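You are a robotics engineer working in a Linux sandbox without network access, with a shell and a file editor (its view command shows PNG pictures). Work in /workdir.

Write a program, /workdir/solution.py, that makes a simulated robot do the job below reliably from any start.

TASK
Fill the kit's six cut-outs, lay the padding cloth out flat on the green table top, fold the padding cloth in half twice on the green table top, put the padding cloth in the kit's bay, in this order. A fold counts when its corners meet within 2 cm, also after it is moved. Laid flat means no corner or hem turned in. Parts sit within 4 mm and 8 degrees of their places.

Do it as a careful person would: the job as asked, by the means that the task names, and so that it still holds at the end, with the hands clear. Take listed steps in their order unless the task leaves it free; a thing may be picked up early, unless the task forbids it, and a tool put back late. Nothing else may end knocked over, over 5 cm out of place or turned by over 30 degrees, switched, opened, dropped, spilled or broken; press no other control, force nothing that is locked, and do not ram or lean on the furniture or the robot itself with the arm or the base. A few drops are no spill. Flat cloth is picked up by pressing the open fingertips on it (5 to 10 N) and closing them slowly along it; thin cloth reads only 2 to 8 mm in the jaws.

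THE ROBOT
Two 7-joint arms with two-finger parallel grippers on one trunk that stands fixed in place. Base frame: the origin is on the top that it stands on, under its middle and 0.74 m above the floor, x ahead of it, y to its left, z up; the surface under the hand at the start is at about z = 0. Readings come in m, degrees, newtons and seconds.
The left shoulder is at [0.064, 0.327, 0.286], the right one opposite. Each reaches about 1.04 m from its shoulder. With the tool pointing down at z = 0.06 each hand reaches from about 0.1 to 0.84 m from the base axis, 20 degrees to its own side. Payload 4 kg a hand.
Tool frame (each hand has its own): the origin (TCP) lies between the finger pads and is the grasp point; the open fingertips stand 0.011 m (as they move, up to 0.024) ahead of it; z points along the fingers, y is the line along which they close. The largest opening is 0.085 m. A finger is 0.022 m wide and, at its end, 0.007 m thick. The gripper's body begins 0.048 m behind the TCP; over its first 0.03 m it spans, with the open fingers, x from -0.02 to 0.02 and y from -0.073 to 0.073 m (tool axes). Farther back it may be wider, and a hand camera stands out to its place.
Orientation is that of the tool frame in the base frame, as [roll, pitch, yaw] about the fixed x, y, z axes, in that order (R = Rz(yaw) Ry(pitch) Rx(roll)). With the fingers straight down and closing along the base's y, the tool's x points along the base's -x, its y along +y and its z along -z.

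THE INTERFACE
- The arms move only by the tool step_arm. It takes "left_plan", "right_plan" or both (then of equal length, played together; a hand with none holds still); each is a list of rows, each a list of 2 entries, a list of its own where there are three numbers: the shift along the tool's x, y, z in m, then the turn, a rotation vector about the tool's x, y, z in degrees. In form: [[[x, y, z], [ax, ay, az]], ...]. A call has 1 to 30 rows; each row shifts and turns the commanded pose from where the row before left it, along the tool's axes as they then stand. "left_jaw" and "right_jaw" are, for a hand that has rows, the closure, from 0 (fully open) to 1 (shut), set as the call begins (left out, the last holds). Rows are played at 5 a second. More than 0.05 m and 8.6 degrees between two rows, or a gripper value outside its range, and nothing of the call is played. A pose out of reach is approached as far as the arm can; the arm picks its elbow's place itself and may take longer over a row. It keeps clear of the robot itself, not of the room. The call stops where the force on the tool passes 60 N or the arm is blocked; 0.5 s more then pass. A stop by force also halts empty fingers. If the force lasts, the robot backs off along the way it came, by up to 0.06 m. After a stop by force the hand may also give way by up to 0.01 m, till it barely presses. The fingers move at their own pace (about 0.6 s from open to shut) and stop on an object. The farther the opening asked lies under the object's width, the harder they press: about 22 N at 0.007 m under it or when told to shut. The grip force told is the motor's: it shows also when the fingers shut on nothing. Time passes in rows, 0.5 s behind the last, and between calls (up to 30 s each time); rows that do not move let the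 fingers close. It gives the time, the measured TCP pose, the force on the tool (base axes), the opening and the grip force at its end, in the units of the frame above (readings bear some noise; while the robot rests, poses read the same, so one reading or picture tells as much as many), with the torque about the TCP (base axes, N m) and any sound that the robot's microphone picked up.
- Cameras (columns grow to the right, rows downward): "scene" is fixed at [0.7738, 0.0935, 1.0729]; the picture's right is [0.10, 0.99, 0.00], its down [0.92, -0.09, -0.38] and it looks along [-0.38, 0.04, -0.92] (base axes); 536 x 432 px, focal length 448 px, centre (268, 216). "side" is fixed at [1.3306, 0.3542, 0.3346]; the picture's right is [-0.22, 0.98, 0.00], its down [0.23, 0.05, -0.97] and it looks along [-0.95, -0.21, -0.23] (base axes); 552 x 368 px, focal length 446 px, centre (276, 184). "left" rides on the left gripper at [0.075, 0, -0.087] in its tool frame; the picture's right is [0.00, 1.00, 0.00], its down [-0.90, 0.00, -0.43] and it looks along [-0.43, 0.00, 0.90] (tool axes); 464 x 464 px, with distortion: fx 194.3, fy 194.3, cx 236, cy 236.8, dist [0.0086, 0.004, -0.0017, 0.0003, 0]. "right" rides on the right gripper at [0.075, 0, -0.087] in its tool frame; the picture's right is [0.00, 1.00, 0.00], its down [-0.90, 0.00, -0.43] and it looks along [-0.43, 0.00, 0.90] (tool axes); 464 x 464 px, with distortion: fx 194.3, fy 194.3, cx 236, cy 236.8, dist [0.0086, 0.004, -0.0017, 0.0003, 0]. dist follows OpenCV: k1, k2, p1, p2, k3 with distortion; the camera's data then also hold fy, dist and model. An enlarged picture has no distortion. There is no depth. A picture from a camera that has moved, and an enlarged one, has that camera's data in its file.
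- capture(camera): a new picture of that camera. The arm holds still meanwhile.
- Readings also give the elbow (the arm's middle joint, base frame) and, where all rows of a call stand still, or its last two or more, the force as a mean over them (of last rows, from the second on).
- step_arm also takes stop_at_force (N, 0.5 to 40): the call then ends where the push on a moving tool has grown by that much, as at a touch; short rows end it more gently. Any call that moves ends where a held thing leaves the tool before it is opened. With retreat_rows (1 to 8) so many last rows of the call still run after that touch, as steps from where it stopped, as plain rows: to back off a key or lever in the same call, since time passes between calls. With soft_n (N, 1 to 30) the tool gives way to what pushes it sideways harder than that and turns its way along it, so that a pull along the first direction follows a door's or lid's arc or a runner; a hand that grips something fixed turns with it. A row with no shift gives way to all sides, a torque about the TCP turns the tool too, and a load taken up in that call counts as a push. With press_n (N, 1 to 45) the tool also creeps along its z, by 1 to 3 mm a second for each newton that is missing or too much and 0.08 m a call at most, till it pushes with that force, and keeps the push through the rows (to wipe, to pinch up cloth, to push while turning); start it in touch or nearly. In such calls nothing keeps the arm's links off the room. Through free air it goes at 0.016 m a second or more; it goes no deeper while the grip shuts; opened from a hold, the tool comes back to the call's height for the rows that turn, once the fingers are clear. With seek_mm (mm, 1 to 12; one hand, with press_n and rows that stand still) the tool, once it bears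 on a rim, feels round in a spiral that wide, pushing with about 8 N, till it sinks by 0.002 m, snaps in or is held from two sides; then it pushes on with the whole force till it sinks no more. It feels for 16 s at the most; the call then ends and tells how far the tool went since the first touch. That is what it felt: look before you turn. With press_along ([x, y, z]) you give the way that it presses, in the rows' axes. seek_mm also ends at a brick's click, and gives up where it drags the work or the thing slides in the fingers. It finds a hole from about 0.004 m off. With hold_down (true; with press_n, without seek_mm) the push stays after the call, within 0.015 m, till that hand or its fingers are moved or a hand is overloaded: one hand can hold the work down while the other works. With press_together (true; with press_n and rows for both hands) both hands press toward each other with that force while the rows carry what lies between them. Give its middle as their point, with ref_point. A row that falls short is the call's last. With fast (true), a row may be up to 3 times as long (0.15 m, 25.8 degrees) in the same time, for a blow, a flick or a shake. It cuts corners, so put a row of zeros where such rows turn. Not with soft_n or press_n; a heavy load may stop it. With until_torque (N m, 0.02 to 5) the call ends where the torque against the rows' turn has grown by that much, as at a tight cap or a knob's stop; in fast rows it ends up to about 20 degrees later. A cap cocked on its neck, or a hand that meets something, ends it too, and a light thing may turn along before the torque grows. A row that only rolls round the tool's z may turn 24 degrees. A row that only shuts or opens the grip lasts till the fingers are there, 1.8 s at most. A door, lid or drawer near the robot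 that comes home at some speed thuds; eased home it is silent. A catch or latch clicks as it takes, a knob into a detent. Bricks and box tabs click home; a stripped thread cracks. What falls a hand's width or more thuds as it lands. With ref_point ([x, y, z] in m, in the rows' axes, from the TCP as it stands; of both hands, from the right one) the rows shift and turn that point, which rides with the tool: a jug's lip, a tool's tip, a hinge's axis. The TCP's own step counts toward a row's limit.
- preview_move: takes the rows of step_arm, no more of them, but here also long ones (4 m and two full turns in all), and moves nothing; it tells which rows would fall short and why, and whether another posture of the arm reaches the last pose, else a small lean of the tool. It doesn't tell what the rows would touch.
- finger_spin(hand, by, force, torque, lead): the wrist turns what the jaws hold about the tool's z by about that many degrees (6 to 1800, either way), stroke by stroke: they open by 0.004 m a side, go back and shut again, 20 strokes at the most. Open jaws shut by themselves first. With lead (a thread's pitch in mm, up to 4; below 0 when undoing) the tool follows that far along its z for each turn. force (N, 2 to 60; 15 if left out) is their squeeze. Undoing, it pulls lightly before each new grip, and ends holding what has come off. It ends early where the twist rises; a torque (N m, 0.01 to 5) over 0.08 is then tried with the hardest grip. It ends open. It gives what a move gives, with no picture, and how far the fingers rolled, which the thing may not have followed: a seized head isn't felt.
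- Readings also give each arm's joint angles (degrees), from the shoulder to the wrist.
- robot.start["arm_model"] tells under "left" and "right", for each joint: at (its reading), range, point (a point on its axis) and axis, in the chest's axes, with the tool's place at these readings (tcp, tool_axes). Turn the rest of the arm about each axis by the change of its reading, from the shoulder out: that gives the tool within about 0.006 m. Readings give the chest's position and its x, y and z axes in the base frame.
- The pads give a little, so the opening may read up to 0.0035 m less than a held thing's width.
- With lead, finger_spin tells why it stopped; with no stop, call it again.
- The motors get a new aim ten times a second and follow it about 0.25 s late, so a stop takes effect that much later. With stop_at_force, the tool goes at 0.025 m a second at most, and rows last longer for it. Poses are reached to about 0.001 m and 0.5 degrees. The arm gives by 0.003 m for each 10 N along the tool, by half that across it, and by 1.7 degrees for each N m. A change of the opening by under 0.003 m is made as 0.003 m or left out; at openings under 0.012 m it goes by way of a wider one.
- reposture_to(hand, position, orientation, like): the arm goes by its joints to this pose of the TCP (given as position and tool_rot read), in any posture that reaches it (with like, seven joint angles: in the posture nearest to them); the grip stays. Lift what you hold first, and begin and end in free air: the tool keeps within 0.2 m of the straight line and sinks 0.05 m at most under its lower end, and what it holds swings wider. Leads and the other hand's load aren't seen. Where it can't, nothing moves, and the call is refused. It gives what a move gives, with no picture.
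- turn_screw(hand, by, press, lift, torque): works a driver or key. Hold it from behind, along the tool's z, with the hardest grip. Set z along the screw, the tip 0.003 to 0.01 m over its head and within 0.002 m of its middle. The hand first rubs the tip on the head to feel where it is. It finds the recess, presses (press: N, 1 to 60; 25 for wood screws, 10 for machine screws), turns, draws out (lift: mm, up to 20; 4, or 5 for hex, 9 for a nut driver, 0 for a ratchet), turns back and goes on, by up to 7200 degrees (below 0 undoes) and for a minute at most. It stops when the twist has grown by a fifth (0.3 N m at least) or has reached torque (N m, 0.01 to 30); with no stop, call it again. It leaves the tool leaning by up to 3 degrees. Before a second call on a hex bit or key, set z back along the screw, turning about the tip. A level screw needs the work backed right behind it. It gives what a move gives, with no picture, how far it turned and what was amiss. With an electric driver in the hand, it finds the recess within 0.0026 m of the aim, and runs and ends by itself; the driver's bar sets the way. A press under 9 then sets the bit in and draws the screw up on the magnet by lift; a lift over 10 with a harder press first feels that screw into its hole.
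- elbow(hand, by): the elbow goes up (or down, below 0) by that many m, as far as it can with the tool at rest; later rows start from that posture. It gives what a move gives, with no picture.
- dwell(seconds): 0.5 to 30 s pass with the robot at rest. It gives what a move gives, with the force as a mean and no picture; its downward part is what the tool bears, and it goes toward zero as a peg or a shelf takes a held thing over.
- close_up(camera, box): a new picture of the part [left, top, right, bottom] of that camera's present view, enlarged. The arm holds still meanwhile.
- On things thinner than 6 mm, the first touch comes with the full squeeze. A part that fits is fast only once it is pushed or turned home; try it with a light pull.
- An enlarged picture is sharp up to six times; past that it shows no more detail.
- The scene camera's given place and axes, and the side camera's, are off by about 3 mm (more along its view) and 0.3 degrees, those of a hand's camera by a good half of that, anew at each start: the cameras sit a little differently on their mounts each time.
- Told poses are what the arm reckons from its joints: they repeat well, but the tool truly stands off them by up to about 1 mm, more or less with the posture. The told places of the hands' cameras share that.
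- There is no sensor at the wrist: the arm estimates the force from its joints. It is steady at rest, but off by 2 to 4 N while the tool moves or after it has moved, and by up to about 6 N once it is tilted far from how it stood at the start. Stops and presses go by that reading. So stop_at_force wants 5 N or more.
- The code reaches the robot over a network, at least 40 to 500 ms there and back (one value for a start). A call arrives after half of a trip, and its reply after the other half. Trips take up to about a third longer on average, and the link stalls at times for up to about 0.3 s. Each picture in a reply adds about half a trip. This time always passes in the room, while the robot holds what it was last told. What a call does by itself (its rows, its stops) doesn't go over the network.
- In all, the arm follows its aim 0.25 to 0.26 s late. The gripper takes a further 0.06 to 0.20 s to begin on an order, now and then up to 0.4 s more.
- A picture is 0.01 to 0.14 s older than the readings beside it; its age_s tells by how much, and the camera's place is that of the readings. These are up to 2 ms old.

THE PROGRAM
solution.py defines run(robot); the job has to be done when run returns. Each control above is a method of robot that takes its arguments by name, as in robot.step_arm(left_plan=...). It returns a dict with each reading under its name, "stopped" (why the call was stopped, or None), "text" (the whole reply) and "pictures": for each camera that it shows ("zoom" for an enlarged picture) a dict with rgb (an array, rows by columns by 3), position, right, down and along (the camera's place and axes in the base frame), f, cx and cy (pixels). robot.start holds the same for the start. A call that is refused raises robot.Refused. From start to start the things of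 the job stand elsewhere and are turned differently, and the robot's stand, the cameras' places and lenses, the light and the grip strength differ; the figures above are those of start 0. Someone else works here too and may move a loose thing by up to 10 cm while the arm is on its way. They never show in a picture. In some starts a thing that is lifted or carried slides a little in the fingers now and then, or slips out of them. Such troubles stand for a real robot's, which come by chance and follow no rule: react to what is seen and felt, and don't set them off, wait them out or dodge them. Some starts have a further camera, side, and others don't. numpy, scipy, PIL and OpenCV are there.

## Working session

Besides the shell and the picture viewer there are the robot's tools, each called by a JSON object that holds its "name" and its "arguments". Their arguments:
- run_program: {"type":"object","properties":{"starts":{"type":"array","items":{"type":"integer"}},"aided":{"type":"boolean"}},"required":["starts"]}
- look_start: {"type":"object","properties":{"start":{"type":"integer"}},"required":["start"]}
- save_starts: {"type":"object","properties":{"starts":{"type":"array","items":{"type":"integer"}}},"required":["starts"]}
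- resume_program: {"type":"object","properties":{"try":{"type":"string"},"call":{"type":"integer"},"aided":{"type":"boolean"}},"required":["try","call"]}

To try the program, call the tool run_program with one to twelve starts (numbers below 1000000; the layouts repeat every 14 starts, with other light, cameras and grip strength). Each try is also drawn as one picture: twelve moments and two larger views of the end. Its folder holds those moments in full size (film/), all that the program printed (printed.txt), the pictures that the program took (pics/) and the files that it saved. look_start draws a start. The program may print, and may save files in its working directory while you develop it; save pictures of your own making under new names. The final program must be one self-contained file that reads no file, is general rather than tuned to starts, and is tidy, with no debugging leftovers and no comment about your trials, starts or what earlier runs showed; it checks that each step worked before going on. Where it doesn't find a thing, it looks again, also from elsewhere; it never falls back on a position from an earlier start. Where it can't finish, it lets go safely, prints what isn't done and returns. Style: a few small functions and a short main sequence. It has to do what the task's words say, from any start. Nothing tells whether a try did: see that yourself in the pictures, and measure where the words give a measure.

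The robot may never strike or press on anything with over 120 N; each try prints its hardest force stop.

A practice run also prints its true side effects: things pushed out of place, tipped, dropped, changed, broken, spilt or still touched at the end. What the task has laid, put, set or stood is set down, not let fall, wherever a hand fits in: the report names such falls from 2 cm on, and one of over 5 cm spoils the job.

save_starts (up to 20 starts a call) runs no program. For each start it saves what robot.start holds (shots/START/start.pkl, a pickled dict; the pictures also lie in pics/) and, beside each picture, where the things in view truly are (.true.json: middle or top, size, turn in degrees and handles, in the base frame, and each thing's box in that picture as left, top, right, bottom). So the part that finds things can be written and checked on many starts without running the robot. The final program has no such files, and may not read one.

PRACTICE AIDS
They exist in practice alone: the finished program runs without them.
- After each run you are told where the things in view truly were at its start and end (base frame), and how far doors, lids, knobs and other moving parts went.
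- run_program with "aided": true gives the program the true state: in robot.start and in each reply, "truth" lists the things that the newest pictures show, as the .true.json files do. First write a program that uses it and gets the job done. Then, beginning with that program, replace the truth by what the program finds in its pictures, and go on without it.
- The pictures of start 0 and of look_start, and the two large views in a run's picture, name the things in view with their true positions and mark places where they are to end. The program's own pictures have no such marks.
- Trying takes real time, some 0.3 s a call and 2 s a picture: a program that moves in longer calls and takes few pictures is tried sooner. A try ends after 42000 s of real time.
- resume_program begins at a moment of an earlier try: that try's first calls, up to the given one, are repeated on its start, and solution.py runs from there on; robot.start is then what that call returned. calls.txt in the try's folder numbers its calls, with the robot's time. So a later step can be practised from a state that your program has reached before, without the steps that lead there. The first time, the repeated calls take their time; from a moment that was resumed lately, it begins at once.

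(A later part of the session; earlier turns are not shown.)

{"name": "run_program", "arguments": {"starts": [1,3,6,10,11,13], "aided": true}}

```text
start 1: the program ran to its end; ended at 188 s after 129 calls; force stops 0; side effects: none; picture: runs/041_start1/film.png
truly, at the start (base frame, m): lashing coil middle [0.487, 0.115, 0.013], turned -172.0 degrees; small cam buckle middle [0.365, 0.107, 0.01], turned 15.0 degrees; edge guard middle [0.468, -0.074, 0.018], turned -124.0 degrees; lashing coil middle [0.368, 0.233, 0.013], turned 60.0 degrees; small cam buckle middle [0.398, 0.024, 0.01], turned 176.0 degrees; edge guard middle [0.591, 0.073, 0.018], turned -91.0 degrees; padding cloth middle [0.121, -0.167, 0.022], its own corners [[0.09, -0.264, 0.007], [0.153, -0.201, 0.002], [0.199, -0.129, 0.001], [0.06, -0.129, 0.001]], 19% lying open; green table top top [0.276, 0.163, 0.0], turned 45.0 degrees; kit's bay top [0.54, 0.365, 0.004], turned 45.0 degrees; leaflet middle [0.347, 0.513, 0.133], turned 50.0 degrees; kit tray middle [0.594, 0.311, 0.012], turned 45.0 degrees
truly, at the end (base frame, m): lashing coil middle [0.647, 0.165, 0.029], turned 174.0 degrees; small cam buckle middle [0.647, 0.264, 0.026], turned 45.0 degrees; edge guard middle [0.697, 0.312, 0.034], turned 45.0 degrees; lashing coil middle [0.598, 0.214, 0.029], turned 31.0 degrees; small cam buckle middle [0.698, 0.216, 0.026], turned 45.0 degrees; edge guard middle [0.744, 0.264, 0.034], turned 45.0 degrees; padding cloth middle [0.121, -0.167, 0.022], its own corners [[0.09, -0.264, 0.007], [0.153, -0.201, 0.002], [0.199, -0.129, 0.001], [0.06, -0.129, 0.001]], 19% lying open; green table top top [0.276, 0.163, 0.0], turned 45.0 degrees; kit's bay top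 [0.54, 0.365, 0.004], turned 45.0 degrees; leaflet middle [0.347, 0.513, 0.133], turned 50.0 degrees; kit tray middle [0.594, 0.311, 0.012], turned 45.0 degrees

start 3: the program ran to its end; ended at 206 s after 119 calls; force stops 0; side effects: none; picture: runs/041_start3/film.png
truly, at the start (base frame, m): lashing coil middle [0.368, 0.213, 0.013], turned -141.0 degrees; small cam buckle middle [0.326, 0.369, 0.01], turned 124.0 degrees; edge guard middle [0.485, 0.094, 0.018], turned -43.0 degrees; lashing coil middle [0.118, 0.136, 0.013], turned 160.0 degrees; small cam buckle middle [0.196, 0.33, 0.01], turned -97.0 degrees; edge guard middle [0.476, 0.227, 0.018], turned 156.0 degrees; padding cloth middle [0.261, -0.113, 0.018], its own corners [[0.325, -0.204, 0.004], [0.312, -0.101, 0.001], [0.286, -0.021, 0.001], [0.169, -0.121, 0.002]], 22% lying open; green table top top [0.18, 0.21, 0.0], turned 90.0 degrees; kit's bay top [0.224, 0.54, 0.004], turned 90.0 degrees; kit tray middle [0.3, 0.54, 0.012], turned 90.0 degrees
truly, at the end (base frame, m): lashing coil middle [0.441, 0.475, 0.029], turned -51.0 degrees; small cam buckle middle [0.326, 0.369, 0.01], turned 124.0 degrees; edge guard middle [0.485, 0.094, 0.018], turned -43.0 degrees; lashing coil middle [0.372, 0.474, 0.029], turned -73.0 degrees; small cam buckle middle [0.196, 0.33, 0.01], turned -97.0 degrees; edge guard middle [0.476, 0.227, 0.018], turned 156.0 degrees; padding cloth middle [0.261, -0.113, 0.018], its own corners [[0.325, -0.204, 0.004], [0.312, -0.101, 0.001], [0.286, -0.021, 0.001], [0.169, -0.121, 0.002]], 22% lying open; green table top top [0.18, 0.21, 0.0], turned 90.0 degrees; kit's bay top [0.224, 0.54, 0.004], turned 90.0 degrees; kit tray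 middle [0.3, 0.54, 0.012], turned 90.0 degrees; leaflet middle [-0.018, 0.621, 0.133], turned 96.0 degrees

start 6: the program ran to its end; ended at 351 s after 194 calls; force stops 0; side effects: none; picture: runs/041_start6/film.png
truly, at the start (base frame, m): lashing coil middle [0.355, 0.203, 0.013], turned -131.0 degrees; small cam buckle middle [0.214, 0.258, 0.01], turned -112.0 degrees; edge guard middle [0.213, 0.154, 0.018], turned -160.0 degrees; lashing coil middle [0.459, 0.156, 0.013], turned 172.0 degrees; small cam buckle middle [0.32, 0.302, 0.01], turned 117.0 degrees; edge guard middle [0.236, 0.348, 0.018], turned 94.0 degrees; padding cloth middle [0.34, -0.082, 0.018], its own corners [[0.393, -0.167, 0.01], [0.397, -0.079, 0.001], [0.371, 0.002, 0.001], [0.249, -0.101, 0.001]], 23% lying open; green table top top [0.18, 0.21, 0.0], turned 90.0 degrees; kit's bay top [0.224, 0.54, 0.004], turned 90.0 degrees; kit tray middle [0.3, 0.54, 0.012], turned 90.0 degrees
truly, at the end (base frame, m): lashing coil middle [0.377, 0.467, 0.029], turned -132.0 degrees; small cam buckle middle [0.377, 0.538, 0.026], turned 90.0 degrees; edge guard middle [0.213, 0.154, 0.018], turned -160.0 degrees; lashing coil middle [0.444, 0.467, 0.029], turned -174.0 degrees; small cam buckle middle [0.446, 0.539, 0.026], turned 90.0 degrees; edge guard middle [0.236, 0.348, 0.018], turned 94.0 degrees; padding cloth middle [0.34, -0.082, 0.018], its own corners [[0.393, -0.167, 0.01], [0.397, -0.079, 0.001], [0.371, 0.002, 0.001], [0.249, -0.101, 0.001]], 23% lying open; green table top top [0.18, 0.21, 0.0], turned 90.0 degrees; kit's bay top [0.23, 0.534, 0.004], turned 90.0 degrees; kit tray middle [0.306, 0.534, 0.012], turned 90.0 degrees

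start 10: the program ran to its end; ended at 179 s after 103 calls; force stops 0; side effects: none; picture: runs/041_start10/film.png
truly, at the start (base frame, m): lashing coil middle [0.393, 0.048, 0.013], turned -27.0 degrees; small cam buckle middle [0.545, 0.123, 0.01], turned 92.0 degrees; edge guard middle [0.252, -0.107, 0.018], turned -47.0 degrees; lashing coil middle [0.171, 0.151, 0.013], turned -49.0 degrees; small cam buckle middle [0.336, 0.121, 0.01], turned -166.0 degrees; edge guard middle [0.43, 0.223, 0.018], turned -177.0 degrees; padding cloth middle [0.153, -0.123, 0.023], its own corners [[0.11, -0.205, 0.009], [0.194, -0.164, 0.001], [0.25, -0.079, 0.03], [0.088, -0.075, 0.003]], 22% lying open; green table top top [0.276, 0.163, 0.0], turned 45.0 degrees; kit's bay top [0.54, 0.365, 0.004], turned 45.0 degrees; leaflet middle [0.359, 0.525, 0.133], turned 47.0 degrees; kit tray middle [0.594, 0.311, 0.012], turned 45.0 degrees
truly, at the end (base frame, m): lashing coil middle [0.643, 0.166, 0.029], turned -38.0 degrees; small cam buckle middle [0.545, 0.123, 0.01], turned 92.0 degrees; edge guard middle [0.252, -0.107, 0.018], turned -47.0 degrees; lashing coil middle [0.595, 0.215, 0.029], turned -55.0 degrees; small cam buckle middle [0.336, 0.121, 0.01], turned -166.0 degrees; edge guard middle [0.43, 0.223, 0.018], turned -177.0 degrees; padding cloth middle [0.153, -0.123, 0.023], its own corners [[0.11, -0.205, 0.009], [0.194, -0.164, 0.001], [0.25, -0.079, 0.03], [0.088, -0.075, 0.003]], 22% lying open; green table top top [0.276, 0.163, 0.0], turned 45.0 degrees; kit's bay top [0.539, 0.366, 0.004], turned 45.0 degrees; kit tray middle [0.592, 0.312, 0.012], turned 45.0 degrees; leaflet middle [0.359, 0.525, 0.133], turned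 47.0 degrees

start 11: the program ran to its end; ended at 242 s after 132 calls; force stops 0; side effects: none; picture: runs/041_start11/film.png
truly, at the start (base frame, m): lashing coil middle [0.246, 0.091, 0.013], turned 80.0 degrees; small cam buckle middle [0.455, 0.005, 0.01], turned 135.0 degrees; edge guard middle [0.54, 0.036, 0.018], turned -78.0 degrees; lashing coil middle [0.375, -0.053, 0.013], turned 147.0 degrees; small cam buckle middle [0.366, 0.195, 0.01], turned -148.0 degrees; edge guard middle [0.381, 0.11, 0.018], turned -94.0 degrees; padding cloth middle [0.171, -0.168, 0.019], its own corners [[0.145, -0.265, 0.006], [0.213, -0.205, 0.001], [0.249, -0.128, 0.004], [0.098, -0.116, 0.002]], 23% lying open; green table top top [0.276, 0.163, 0.0], turned 45.0 degrees; kit's bay top [0.54, 0.365, 0.004], turned 45.0 degrees; leaflet middle [0.354, 0.518, 0.133], turned 44.0 degrees; kit tray middle [0.594, 0.311, 0.012], turned 45.0 degrees
truly, at the end (base frame, m): lashing coil middle [0.597, 0.214, 0.029], turned 80.0 degrees; small cam buckle middle [0.695, 0.217, 0.026], turned 45.0 degrees; edge guard middle [0.743, 0.265, 0.034], turned 45.0 degrees; lashing coil middle [0.645, 0.166, 0.029], turned 146.0 degrees; small cam buckle middle [0.648, 0.267, 0.026], turned 45.0 degrees; edge guard middle [0.696, 0.315, 0.034], turned 45.0 degrees; padding cloth middle [0.171, -0.168, 0.019], its own corners [[0.145, -0.265, 0.006], [0.213, -0.205, 0.001], [0.249, -0.128, 0.004], [0.098, -0.116, 0.002]], 23% lying open; green table top top [0.276, 0.163, 0.0], turned 45.0 degrees; kit's bay top [0.539, 0.366, 0.004], turned 45.0 degrees; leaflet middle [0.354, 0.518, 0.133], turned 44.0 degrees; kit tray middle [0.593, 0.312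, 0.012], turned 45.0 degrees

start 13: the program ran to its end; ended at 361 s after 210 calls; force stops 0; side effects: none; picture: runs/041_start13/film.png
truly, at the start (base frame, m): lashing coil middle [0.233, 0.25, 0.013], turned -151.0 degrees; small cam buckle middle [0.475, 0.165, 0.01], turned -175.0 degrees; edge guard middle [0.552, 0.05, 0.018], turned -114.0 degrees; lashing coil middle [0.566, 0.281, 0.013], turned -61.0 degrees; small cam buckle middle [0.467, 0.052, 0.01], turned -164.0 degrees; edge guard middle [0.382, 0.096, 0.018], turned -41.0 degrees; padding cloth middle [0.441, -0.08, 0.024], its own corners [[0.484, -0.185, 0.005], [0.497, -0.083, 0.001], [0.475, 0.017, 0.001], [0.378, -0.087, 0.001]], 20% lying open; green table top top [0.28, 0.21, 0.0], turned 90.0 degrees; kit's bay top [0.324, 0.54, 0.004], turned 90.0 degrees; kit tray middle [0.4, 0.54, 0.012], turned 90.0 degrees; leaflet middle [0.09, 0.625, 0.133], turned 93.0 degrees
truly, at the end (base frame, m): lashing coil middle [0.472, 0.474, 0.029], turned -135.0 degrees; small cam buckle middle [0.471, 0.546, 0.026], turned 90.0 degrees; edge guard middle [0.541, 0.615, 0.034], turned 90.0 degrees; lashing coil middle [0.54, 0.474, 0.029], turned -61.0 degrees; small cam buckle middle [0.54, 0.547, 0.026], turned 90.0 degrees; edge guard middle [0.472, 0.614, 0.034], turned 90.0 degrees; padding cloth middle [0.441, -0.08, 0.024], its own corners [[0.484, -0.185, 0.005], [0.497, -0.083, 0.001], [0.475, 0.017, 0.001], [0.378, -0.087, 0.001]], 20% lying open; green table top top [0.28, 0.21, 0.0], turned 90.0 degrees; kit's bay top [0.324, 0.54, 0.004], turned 90.0 degrees; kit tray middle [0.4, 0.54, 0.012], turned 90.0 degrees
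```

```bash
cd /workdir; for d in runs/041*; do echo == $d; grep -E "FAILED|DONE|short|SEEK|COVERED|seated|reposture|calibr|None|real" $d/log.txt | cut -c1-190; done
```

```text
== runs/041_start1
   12 reposture left [133.4 -36.2 125.2 59.2 29 97 1.8]
   22 calibrated left [73.6409 87.5581 68.61  ] {left:0.0022 right:0}
   47   seated [[ 0.5779 -1.4049] -45] [0.8964 1] [[0.648 0.165 0.029] 174 0]
   71   seated [[ 0.3721 -0.0486] -45] [0.8985 1] [[0.598 0.214 0.029] 31 0]
   98   seated [[ 0.2095 -1.7461] -0.1333] [0.6298 0.8421] [[0.699 0.217 0.026] 45 0]
  123   SEEK 0.1 [1.0601 2.2229] time: 122.8
  127   seated [[-0.7863 -0.1225] -0.1471] [0.6262 1] [[0.647 0.264 0.026] 45 0]
  136   again None [0.5667 0.5263]
  155   seated [[-0.5708  0.491 ] 0.2425] [0.8156 0.9474] [[0.744 0.264 0.034] 45 0]
  166   again None [0.5775 0.4868]
  185   seated [[-0.3672  0.5364] -0.07626] [0.8151 0.9605] [[0.697 0.312 0.034] 45 0]
  188 DONE calls [129]
  188 real 148.4
== runs/041_start10
   15 calibrated left [ 89.9239 115.4504  93.8073] {left:0.0046 right:0}
   40   SEEK 1.6 [0.8413 3.654 ] time: 40.5
   44   seated [[-0.7079  0.7572] -45] [0.9031 0.9722] [[0.645 0.166 0.029] -37 0]
   59 calibrated right [72.9904 96.2273 80.0847] {left:0.0046 right:5e-05}
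   66   again None [0.09153 0.25]
  150   SEEK 0.9 [1.0052 3.8248] time: 149.7
  154   seated [[-0.9557  2.5965] -45] [0.8929 0.9722] [[0.595 0.215 0.029] -55 0]
  178 FAILED no loose coil was found
  178 real 144.6
== runs/041_start11
   16 calibrated left [68.565  90.2829 71.6108] {left:-0.00065 right:0}
   48   seated [[-0.4215 -0.4539] -45] [0.9282 1] [[0.646 0.165 0.029] 146 0]
   85   seated [[-0.1966 -0.0787] -45] [0.9231 1] [[0.598 0.214 0.029] 80 0]
  117   seated [[ 0.495  -0.4634] -0.2137] [0.579 1] [[0.696 0.217 0.026] 45 0]
  151   SEEK 0.4 [-1.8071 -0.5599] time: 150.9
  156   seated [[0.2689 0.4131] 0.002124] [0.6563 0.8421] [[0.649 0.266 0.026] 45 0]
  170   again None [0.5528 0.2368]
  193   SEEK -0.2 [ 2.1887 -2.8925] time: 193.4
  198   seated [[-1.2254  1.4915] -0.2278] [0.8113 1] [[0.743 0.265 0.034] 45 0]
  211   again None [0.5812 0.4079]
  233   SEEK 0.1 [-1.1412 -2.8266] time: 233.2
  238   seated [[0.9058 1.3295] 0.37] [0.8368 0.9474] [[0.696 0.315 0.034] 45 0]
  242 DONE calls [132]
  242 real 195.2
== runs/041_start13
   16 calibrated left [ 98.164  129.9854 112.6888] {left:-0.0006 right:0}
   44   seated [[ 0.2925 -0.3702] -90] [0.9359 1] [[0.54 0.474 0.029] -61 0]
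   57 calibrated right [ 78.1628 103.833   90.3934] {left:-0.0006 right:-0.0001}
  117   seated [[ 0.4105 -0.1815] -90] [0.9334 1] [[0.472 0.474 0.029] -135 0]
  150   seated [[ 0.5657 -0.8328] 0.08943] [0.6578 1] [[0.54 0.547 0.026] 90 0]
  181   SEEK 0.4 [-0.1871 -0.0215] time: 181.3
  186   seated [[ 0.7347 -0.8858] 0.2731] [0.6523 0.7368] [[0.471 0.546 0.026] 90 0]
  200   again None [0.6115 0.5132]
  223   seated [[ 1.9234 -0.1315] -0.1641] [0.8583 0.8553] [[0.541 0.615 0.034] 90 0]
  235   again None [0.4208 0.1711]
  255   again None [0.5718 0.5395]
  275   seated [[ 2.2534 -0.0692] -0.05741] [0.8606 0.8553] [[0.473 0.615 0.034] 90 0]
  336   again None [0.5873 0.3026]
  357   seated [[ 0.6353 -0.3813] 0.005583] [0.9224 1] [[0.472 0.614 0.034] 90 0]
  361 DONE calls [210]
  361 real 270.9
== runs/041_start3
   15 calibrated left [ 85.8322 111.0327  88.5006] {left:-0.00075 right:0}
   65   seated [[ 0.3108 -0.6931] -90] [0.906 1] [[0.441 0.475 0.029] -51 0]
   82 calibrated right [ 86.5745 112.4628  92.4461] {left:-0.00075 right:0.0009}
  133    short left 0.2889 [0.3187 0.4766 0.096 ] 180 at [  0.2165   0.2064   0.0967 127.5004   0.3837  -0.3358] [-18.5 43.1 -86.5 144.9 60 51.7 -61.6]
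  133   hole None [0.3039 0.1111]
  173   seated [[0.0446 0.7869] -90] [0.905 1] [[0.372 0.474 0.029] -73 0]
  193 reposture left [-48.1 47.1 -80.3 56.5 48 105.6 -10.4]
  205    short right 0.09363 [0.198 0.332 0.088] 200.2 at [  0.256    0.3051   0.1564 199.9079  -0.6339  -1.1867] [76.5 55.8 10.8 44.9 -8.9 78.6 -48.9]
  205 preview right hand would fall short: row 1, 2 (row 1: the arm would meet the other arm; short by 0.086 m and 27.0 degrees; another posture of the arm reaches 
  205 preview right hand would fall short: row 1, 2, 3, 4 (row 1: the arm would meet the other arm; short by 0.028 m and 50.0 degrees; no clear posture reaches the 
  205 FAILED a buckle lies where the hand cannot get at it
  205 real 155.8
== runs/041_start6
   15 calibrated left [74.6862 90.6906 70.2766] {left:-0.0005 right:0}
   40   seated [[0.0244 1.6595] -90] [0.8976 1] [[0.439 0.474 0.029] -173 0]
   67   seated [[0.0298 0.0803] -90] [0.901 1] [[0.372 0.474 0.029] -131 0]
   79 calibrated right [69.0358 86.1055 66.6307] {left:-0.0005 right:-0.0023}
  160   SEEK 0.9 [ 0.5556 -0.0653] time: 159.6
  164   seated [[-0.2154 -0.3049] -0.005543] [0.5821 1] [[0.44 0.546 0.026] 90 0]
  183   study right buckle [0.226 0.254] 200 None [0.5626 0.3947]
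  201   study right buckle [0.338 0.336] 199.4 None [0.4105 0.1316]
  254   study left buckle [0.362 0.196] 179.9 None [0.3387 0.3947]
  289   SEEK 0.3 [ 4.5552 -6.7625] time: 289.4
  294   seated [[-7.4979 -3.034 ] 0.131] [0.5828 0.8421] [[0.377 0.538 0.026] 90 0]
  313   study left buckle [0.3748 0.5377] 214.8 None [0.4953 0.8158]
  332   study left buckle [0.456 0.028] 150.1 None [0.4131 0]
  334   study left buckle [ 0.424 -0.058] 149.7 None [0.5062 0.4474]
  337   study left buckle [0.374 0.266] 149.7 None [0.4228 0]
  339   study left buckle [0.472 0.402] 149.7 None [0.4824 0.1316]
  342   study left buckle [0.316 0.106] 149.7 None [0.4475 0]
  344   study left buckle [ 0.204 -0.056] 149.9 None [0.4204 0]
  349    short left 0.3545 [0.2783 0.5335 0.092 ] 154.7 at [  0.2048   0.1867   0.0898 151.7003   0.2709   0.0813] [-11 46.3 -86.4 145.1 63.4 53.4 -95.4]
  349   study left buckle [0.328 0.51 ] 154.7 None [0.02288 0.1053]
  351   study left buckle [0.316 0.18 ] 151.7 None [0.4038 0]
  351 FAILED no loose buckle was found
  351 real 285.3
```

```bash
cd /workdir && ls -la . src dev && wc -l src/*.py && cat dev/build.sh && cat src/a_core.py
```

```text
.:
total 72
drwxr-xr-x  9 agent agent  4096 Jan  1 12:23 .
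drwxr-xr-x 22 root  root   4096 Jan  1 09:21 ..
drwxr-xr-x  2 agent agent  4096 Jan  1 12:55 __pycache__
drwxr-xr-x  3 agent agent  4096 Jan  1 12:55 dev
drwxr-xr-x  2 agent agent  4096 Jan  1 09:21 pics
drwxr-xr-x 57 agent agent  4096 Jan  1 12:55 runs
drwxr-xr-x 36 agent agent  4096 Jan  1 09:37 shots
-rw-r--r--  1 agent agent 33582 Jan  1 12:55 solution.py
drwxr-xr-x  2 agent agent  4096 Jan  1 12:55 src
drwxr-xr-x  3 agent agent  4096 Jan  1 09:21 start0

dev:
total 3288
drwxr-xr-x 3 agent agent    4096 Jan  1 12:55 .
drwxr-xr-x 9 agent agent    4096 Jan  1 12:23 ..
-rw-r--r-- 1 agent agent   33210 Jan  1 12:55 S.py
drwxr-xr-x 2 agent agent    4096 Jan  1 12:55 __pycache__
-rw-r--r-- 1 agent agent    1426 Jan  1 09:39 aided_parts.py
-rwxr-xr-x 1 agent agent     253 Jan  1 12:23 build.sh
-rw-r--r-- 1 agent agent    2823 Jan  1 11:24 cl.py
-rw-r--r-- 1 agent agent    2113 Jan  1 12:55 dev.py
-rwxr-xr-x 1 agent agent     116 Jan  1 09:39 last.sh
-rw-r--r-- 1 agent agent    7083 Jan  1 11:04 lib.py
-rw-r--r-- 1 agent agent  542222 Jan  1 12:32 m1.png
-rw-r--r-- 1 agent agent 2697354 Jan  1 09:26 m2.png
-rw-r--r-- 1 agent agent     570 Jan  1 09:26 mont.py
-rw-r--r-- 1 agent agent     480 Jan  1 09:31 t1.py
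-rw-r--r-- 1 agent agent     757 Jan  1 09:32 t2.py
-rw-r--r-- 1 agent agent    1335 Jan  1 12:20 t3.py
-rw-r--r-- 1 agent agent     372 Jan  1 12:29 t4.py
-rw-r--r-- 1 agent agent    1132 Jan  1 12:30 t5.py
-rw-r--r-- 1 agent agent    1850 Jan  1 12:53 t6.py
-rw-r--r-- 1 agent agent     834 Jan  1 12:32 t7.py
-rw-r--r-- 1 agent agent    3003 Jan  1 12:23 x1.py
-rw-r--r-- 1 agent agent     372 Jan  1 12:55 x2.py
-rwxr-xr-x 1 agent agent     257 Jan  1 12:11 zm.sh

src:
total 44
drwxr-xr-x 2 agent agent 4096 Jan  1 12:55 .
drwxr-xr-x 9 agent agent 4096 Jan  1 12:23 ..
-rw-r--r-- 1 agent agent 8121 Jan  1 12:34 a_core.py
-rw-r--r-- 1 agent agent 9416 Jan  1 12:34 b_eyes.py
-rw-r--r-- 1 agent agent 7507 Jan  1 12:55 c_kit.py
-rw-r--r-- 1 agent agent 8108 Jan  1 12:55 d_fill.py
  191 src/a_core.py
  177 src/b_eyes.py
  157 src/c_kit.py
  155 src/d_fill.py
  680 total
#!/bin/bash
# build.sh MAIN : library parts + a main file, with dev hooks
cd /workdir; { echo "import sys; sys.path.insert(0,'/workdir/dev'); import dev"; cat src/[a-y]_*.py; } > dev/S.py
cat dev/S.py $1 > solution.py; python3 -m py_compile solution.py
"""Fill the kit's cut-outs, spread the padding cloth, fold it twice and put it in the bay."""
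import itertools
from collections import namedtuple

import cv2
import numpy as np
from scipy.optimize import least_squares
from scipy.spatial.transform import Rotation

SIDE = {"left": 1, "right": -1}
PARKING = {"left": np.array([0.55, 0.5]), "right": np.array([0.55, -0.42])}
FULL_GAP = 0.085
STILL = [[0, 0, 0], [0, 0, 0]]

# A hand's pose: TCP place, yaw (the camera is on the side yaw + 180, the jaws close along
# yaw + 90) and tilt (the way the wrist leans, in degrees; None leans only as reach needs).
Pose = namedtuple("Pose", "xy z yaw tilt", defaults=(None, None))


class Failed(Exception):
    """A step of the job could not be done."""


# ---------------------------------------------------------------- geometry

def unit(degrees):
    return np.array([np.cos(np.radians(degrees)), np.sin(np.radians(degrees))])


def heading(vector):
    return np.degrees(np.arctan2(vector[1], vector[0]))


def length(vectors):
    return np.linalg.norm(vectors, axis=-1)


def wrap(angle, centre=0, period=360):
    return (angle - centre + period / 2) % period - period / 2 + centre


def turned(points, degrees):
    return np.asarray(points, float) @ np.array([unit(degrees), unit(degrees + 90)])


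def raised(points, z):
    points = np.asarray(points, float)
    return np.concatenate([points, np.full(points.shape[:-1] + (1,), z)], -1)


def tool_rotation(yaw, tilt=(0, 0)):
    upright = Rotation.from_euler("xyz", [180, 0, 180 + yaw], degrees=True)
    return Rotation.from_rotvec([-tilt[1], tilt[0], 0], degrees=True) * upright


def shoulder(hand):
    return np.array([0.064, 0.327 * SIDE[hand]])


def reach(hand, xy):
    return length(xy - shoulder(hand))


def easy_yaw(hand, xy):
    """The yaw at which the wrist joint is in the middle of its range."""
    return heading(xy - shoulder(hand)) + 180


def fitting_yaw(hand, xy, yaw, period=360):
    return wrap(yaw, easy_yaw(hand, xy), period)


def needed_tilt(hand, xy, z):
    """The smallest lean of the tool with which the arm gets to a point."""
    upper, fore, tool = 0.421, 0.315, 0.31
    for lean in sorted(range(-50, 51), key=abs):
        out = reach(hand, xy) - tool * np.sin(np.radians(lean))
        up = z + tool * np.cos(np.radians(lean)) - 0.286
        span = np.hypot(out, up)
        if 0.262 < span < 0.715:
            opening = np.arccos((upper ** 2 + span ** 2 - fore ** 2) / (2 * upper * span))
            lift = np.degrees(np.arctan2(out, up) - opening)
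            bend = np.degrees(np.arccos((span ** 2 - upper ** 2 - fore ** 2) / (2 * upper * fore)))
            if lift > 8 and 180 - lift - bend - lean < 110:
                break
    return lean * unit(easy_yaw(hand, xy))


def tip_ahead(gap):
    """How far the fingertips stand ahead of the TCP at an opening."""
    return np.interp(gap, [0, 0.02, 0.043, 0.055, 0.07, 0.085],
                     [0.0235, 0.0233, 0.022, 0.02, 0.0165, 0.0105])


# ---------------------------------------------------------------- arms

class Arms:
    """Moves the hands through poses and keeps the latest readings."""

    def __init__(self, robot):
        self.robot = robot
        self.reading = robot.start

    def call(self, control, **arguments):
        reply = getattr(self.robot, control)(**arguments)
        if "left_position" in reply:
            self.reading = reply
        dev.called(self, control, reply)  #dev
        return reply

    def gap(self, hand):
        return self.reading[hand + "_finger_gap"]

    def force(self, hand):
        return np.array(self.reading[hand + "_wrist_force"])

    def pose(self, hand):
        """The measured pose, its yaw counted as the wrist joint is wound."""
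        x, y, z = self.reading[hand + "_position"]
        rotation = Rotation.from_euler("xyz", self.reading[hand + "_tool_rot"], degrees=True)
        spin = (rotation * tool_rotation(0).inv()).as_quat()
        wound = easy_yaw(hand, (x, y)) - SIDE[hand] * self.reading[hand + "_joint angles"][6]
        yaw = wrap(np.degrees(2 * np.arctan2(spin[2], spin[3])), wound)
        lean = (rotation * tool_rotation(yaw).inv()).as_rotvec(degrees=True)
        return Pose(np.array([x, y]), z, yaw, np.array([lean[1], -lean[0]]))

    def rows(self, paths, step, turn):
        """Rows that take the hands through their lists of poses together."""
        now = {hand: np.hstack(self.pose(hand)) for hand in paths}
        plans = {hand + "_plan": [] for hand in paths}
        for poses in zip(*paths.values()):
            goals = {hand: np.hstack([xy, z, now[hand][3] if yaw is None else yaw,
                                      needed_tilt(hand, xy, z) if tilt is None else tilt])
                     for hand, (xy, z, yaw, tilt) in zip(paths, poses)}
            changes = np.array([goals[hand] - now[hand] for hand in paths])
            count = 1 + int(max(length(changes[:, :3]).max() / step, length(changes[:, 3:]).max() / turn))
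            for hand, change in zip(paths, changes):
                rotations = [tool_rotation(state[3], state[4:])
                             for state in np.linspace(now[hand], goals[hand], count + 1)]
                plans[hand + "_plan"] += [[a.inv().apply(change[:3] / count).tolist(),
                                           (a.inv() * b).as_rotvec(degrees=True).tolist()]
                                          for a, b in zip(rotations, rotations[1:])]
            now = goals
        return plans

    def move(self, paths, step=0.045, turn=8, settle=0, gap=None, **options):
        """Takes each hand through its list of poses; tells whether all arrived."""
        plans = {name: plan + [STILL] * settle for name, plan in self.rows(paths, step, turn).items()}
        if gap is not None:
            options.update({hand + "_jaw": 1 - gap / FULL_GAP for hand in paths})
        for first in range(0, max(map(len, plans.values())), 30):
            part = {name: plan[first:first + 30] for name, plan in plans.items()}
            if self.call("step_arm", **part, **options)["stopped"]:
                return False
        dev.short(self, paths)  #dev
        return all(length(np.hstack(self.pose(hand))[:3] - np.hstack(path[-1][:2])) < 0.014
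                   for hand, path in paths.items())

    def go(self, hand, *path, **options):
        return self.move({hand: path}, **options)

    def can(self, paths):
        """Whether the hands would get through their poses."""
        reply = self.call("preview_move", **self.rows(paths, 0.3, 60))
        dev.log("preview", reply["text"][:150])  #dev
        return not any("fall short" in key for key in reply)

    def grip(self, hands, gap, rows=3, **options):
        """Sets the jaws while the hands stand still."""
        for hand in hands:
            options.update({hand + "_plan": [STILL] * rows, hand + "_jaw": 1 - gap / FULL_GAP})
        return self.call("step_arm", **options)

    def rise(self, hands, z, **options):
        poses = {hand: self.pose(hand) for hand in hands}
        return self.move({hand: [Pose(pose.xy, max(pose.z, z))] for hand, pose in poses.items()}, **options)

    def park(self, *hands):
        """Takes hands up and aside, and unwinds an arm that is in an awkward posture."""
        for hand in hands:
            spot, pose = PARKING[hand], self.pose(hand)
            outside = shoulder(hand) - max(reach(hand, pose.xy), 0.46) * unit(easy_yaw(hand, pose.xy))
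            if length(pose.xy - spot) > 0.01:
                self.go(hand, Pose(pose.xy, max(pose.z, 0.13)), Pose(outside, max(pose.z, 0.3)),
                        Pose(spot, 0.36, 180))
            joints = self.reading[hand + "_joint angles"]
            if joints[1] < 3 or abs(joints[2]) > 50 or length(self.pose(hand).xy - spot) > 0.02:
                dev.log("reposture", hand, joints)  #dev
                swing = SIDE[hand] * (easy_yaw(hand, spot) - 180)
                self.call("reposture_to", hand=hand, position=[*spot.tolist(), 0.36],
                          orientation=[180, 0, 0], like=[-swing, 30, 0, 90, 0, 70, swing])
```

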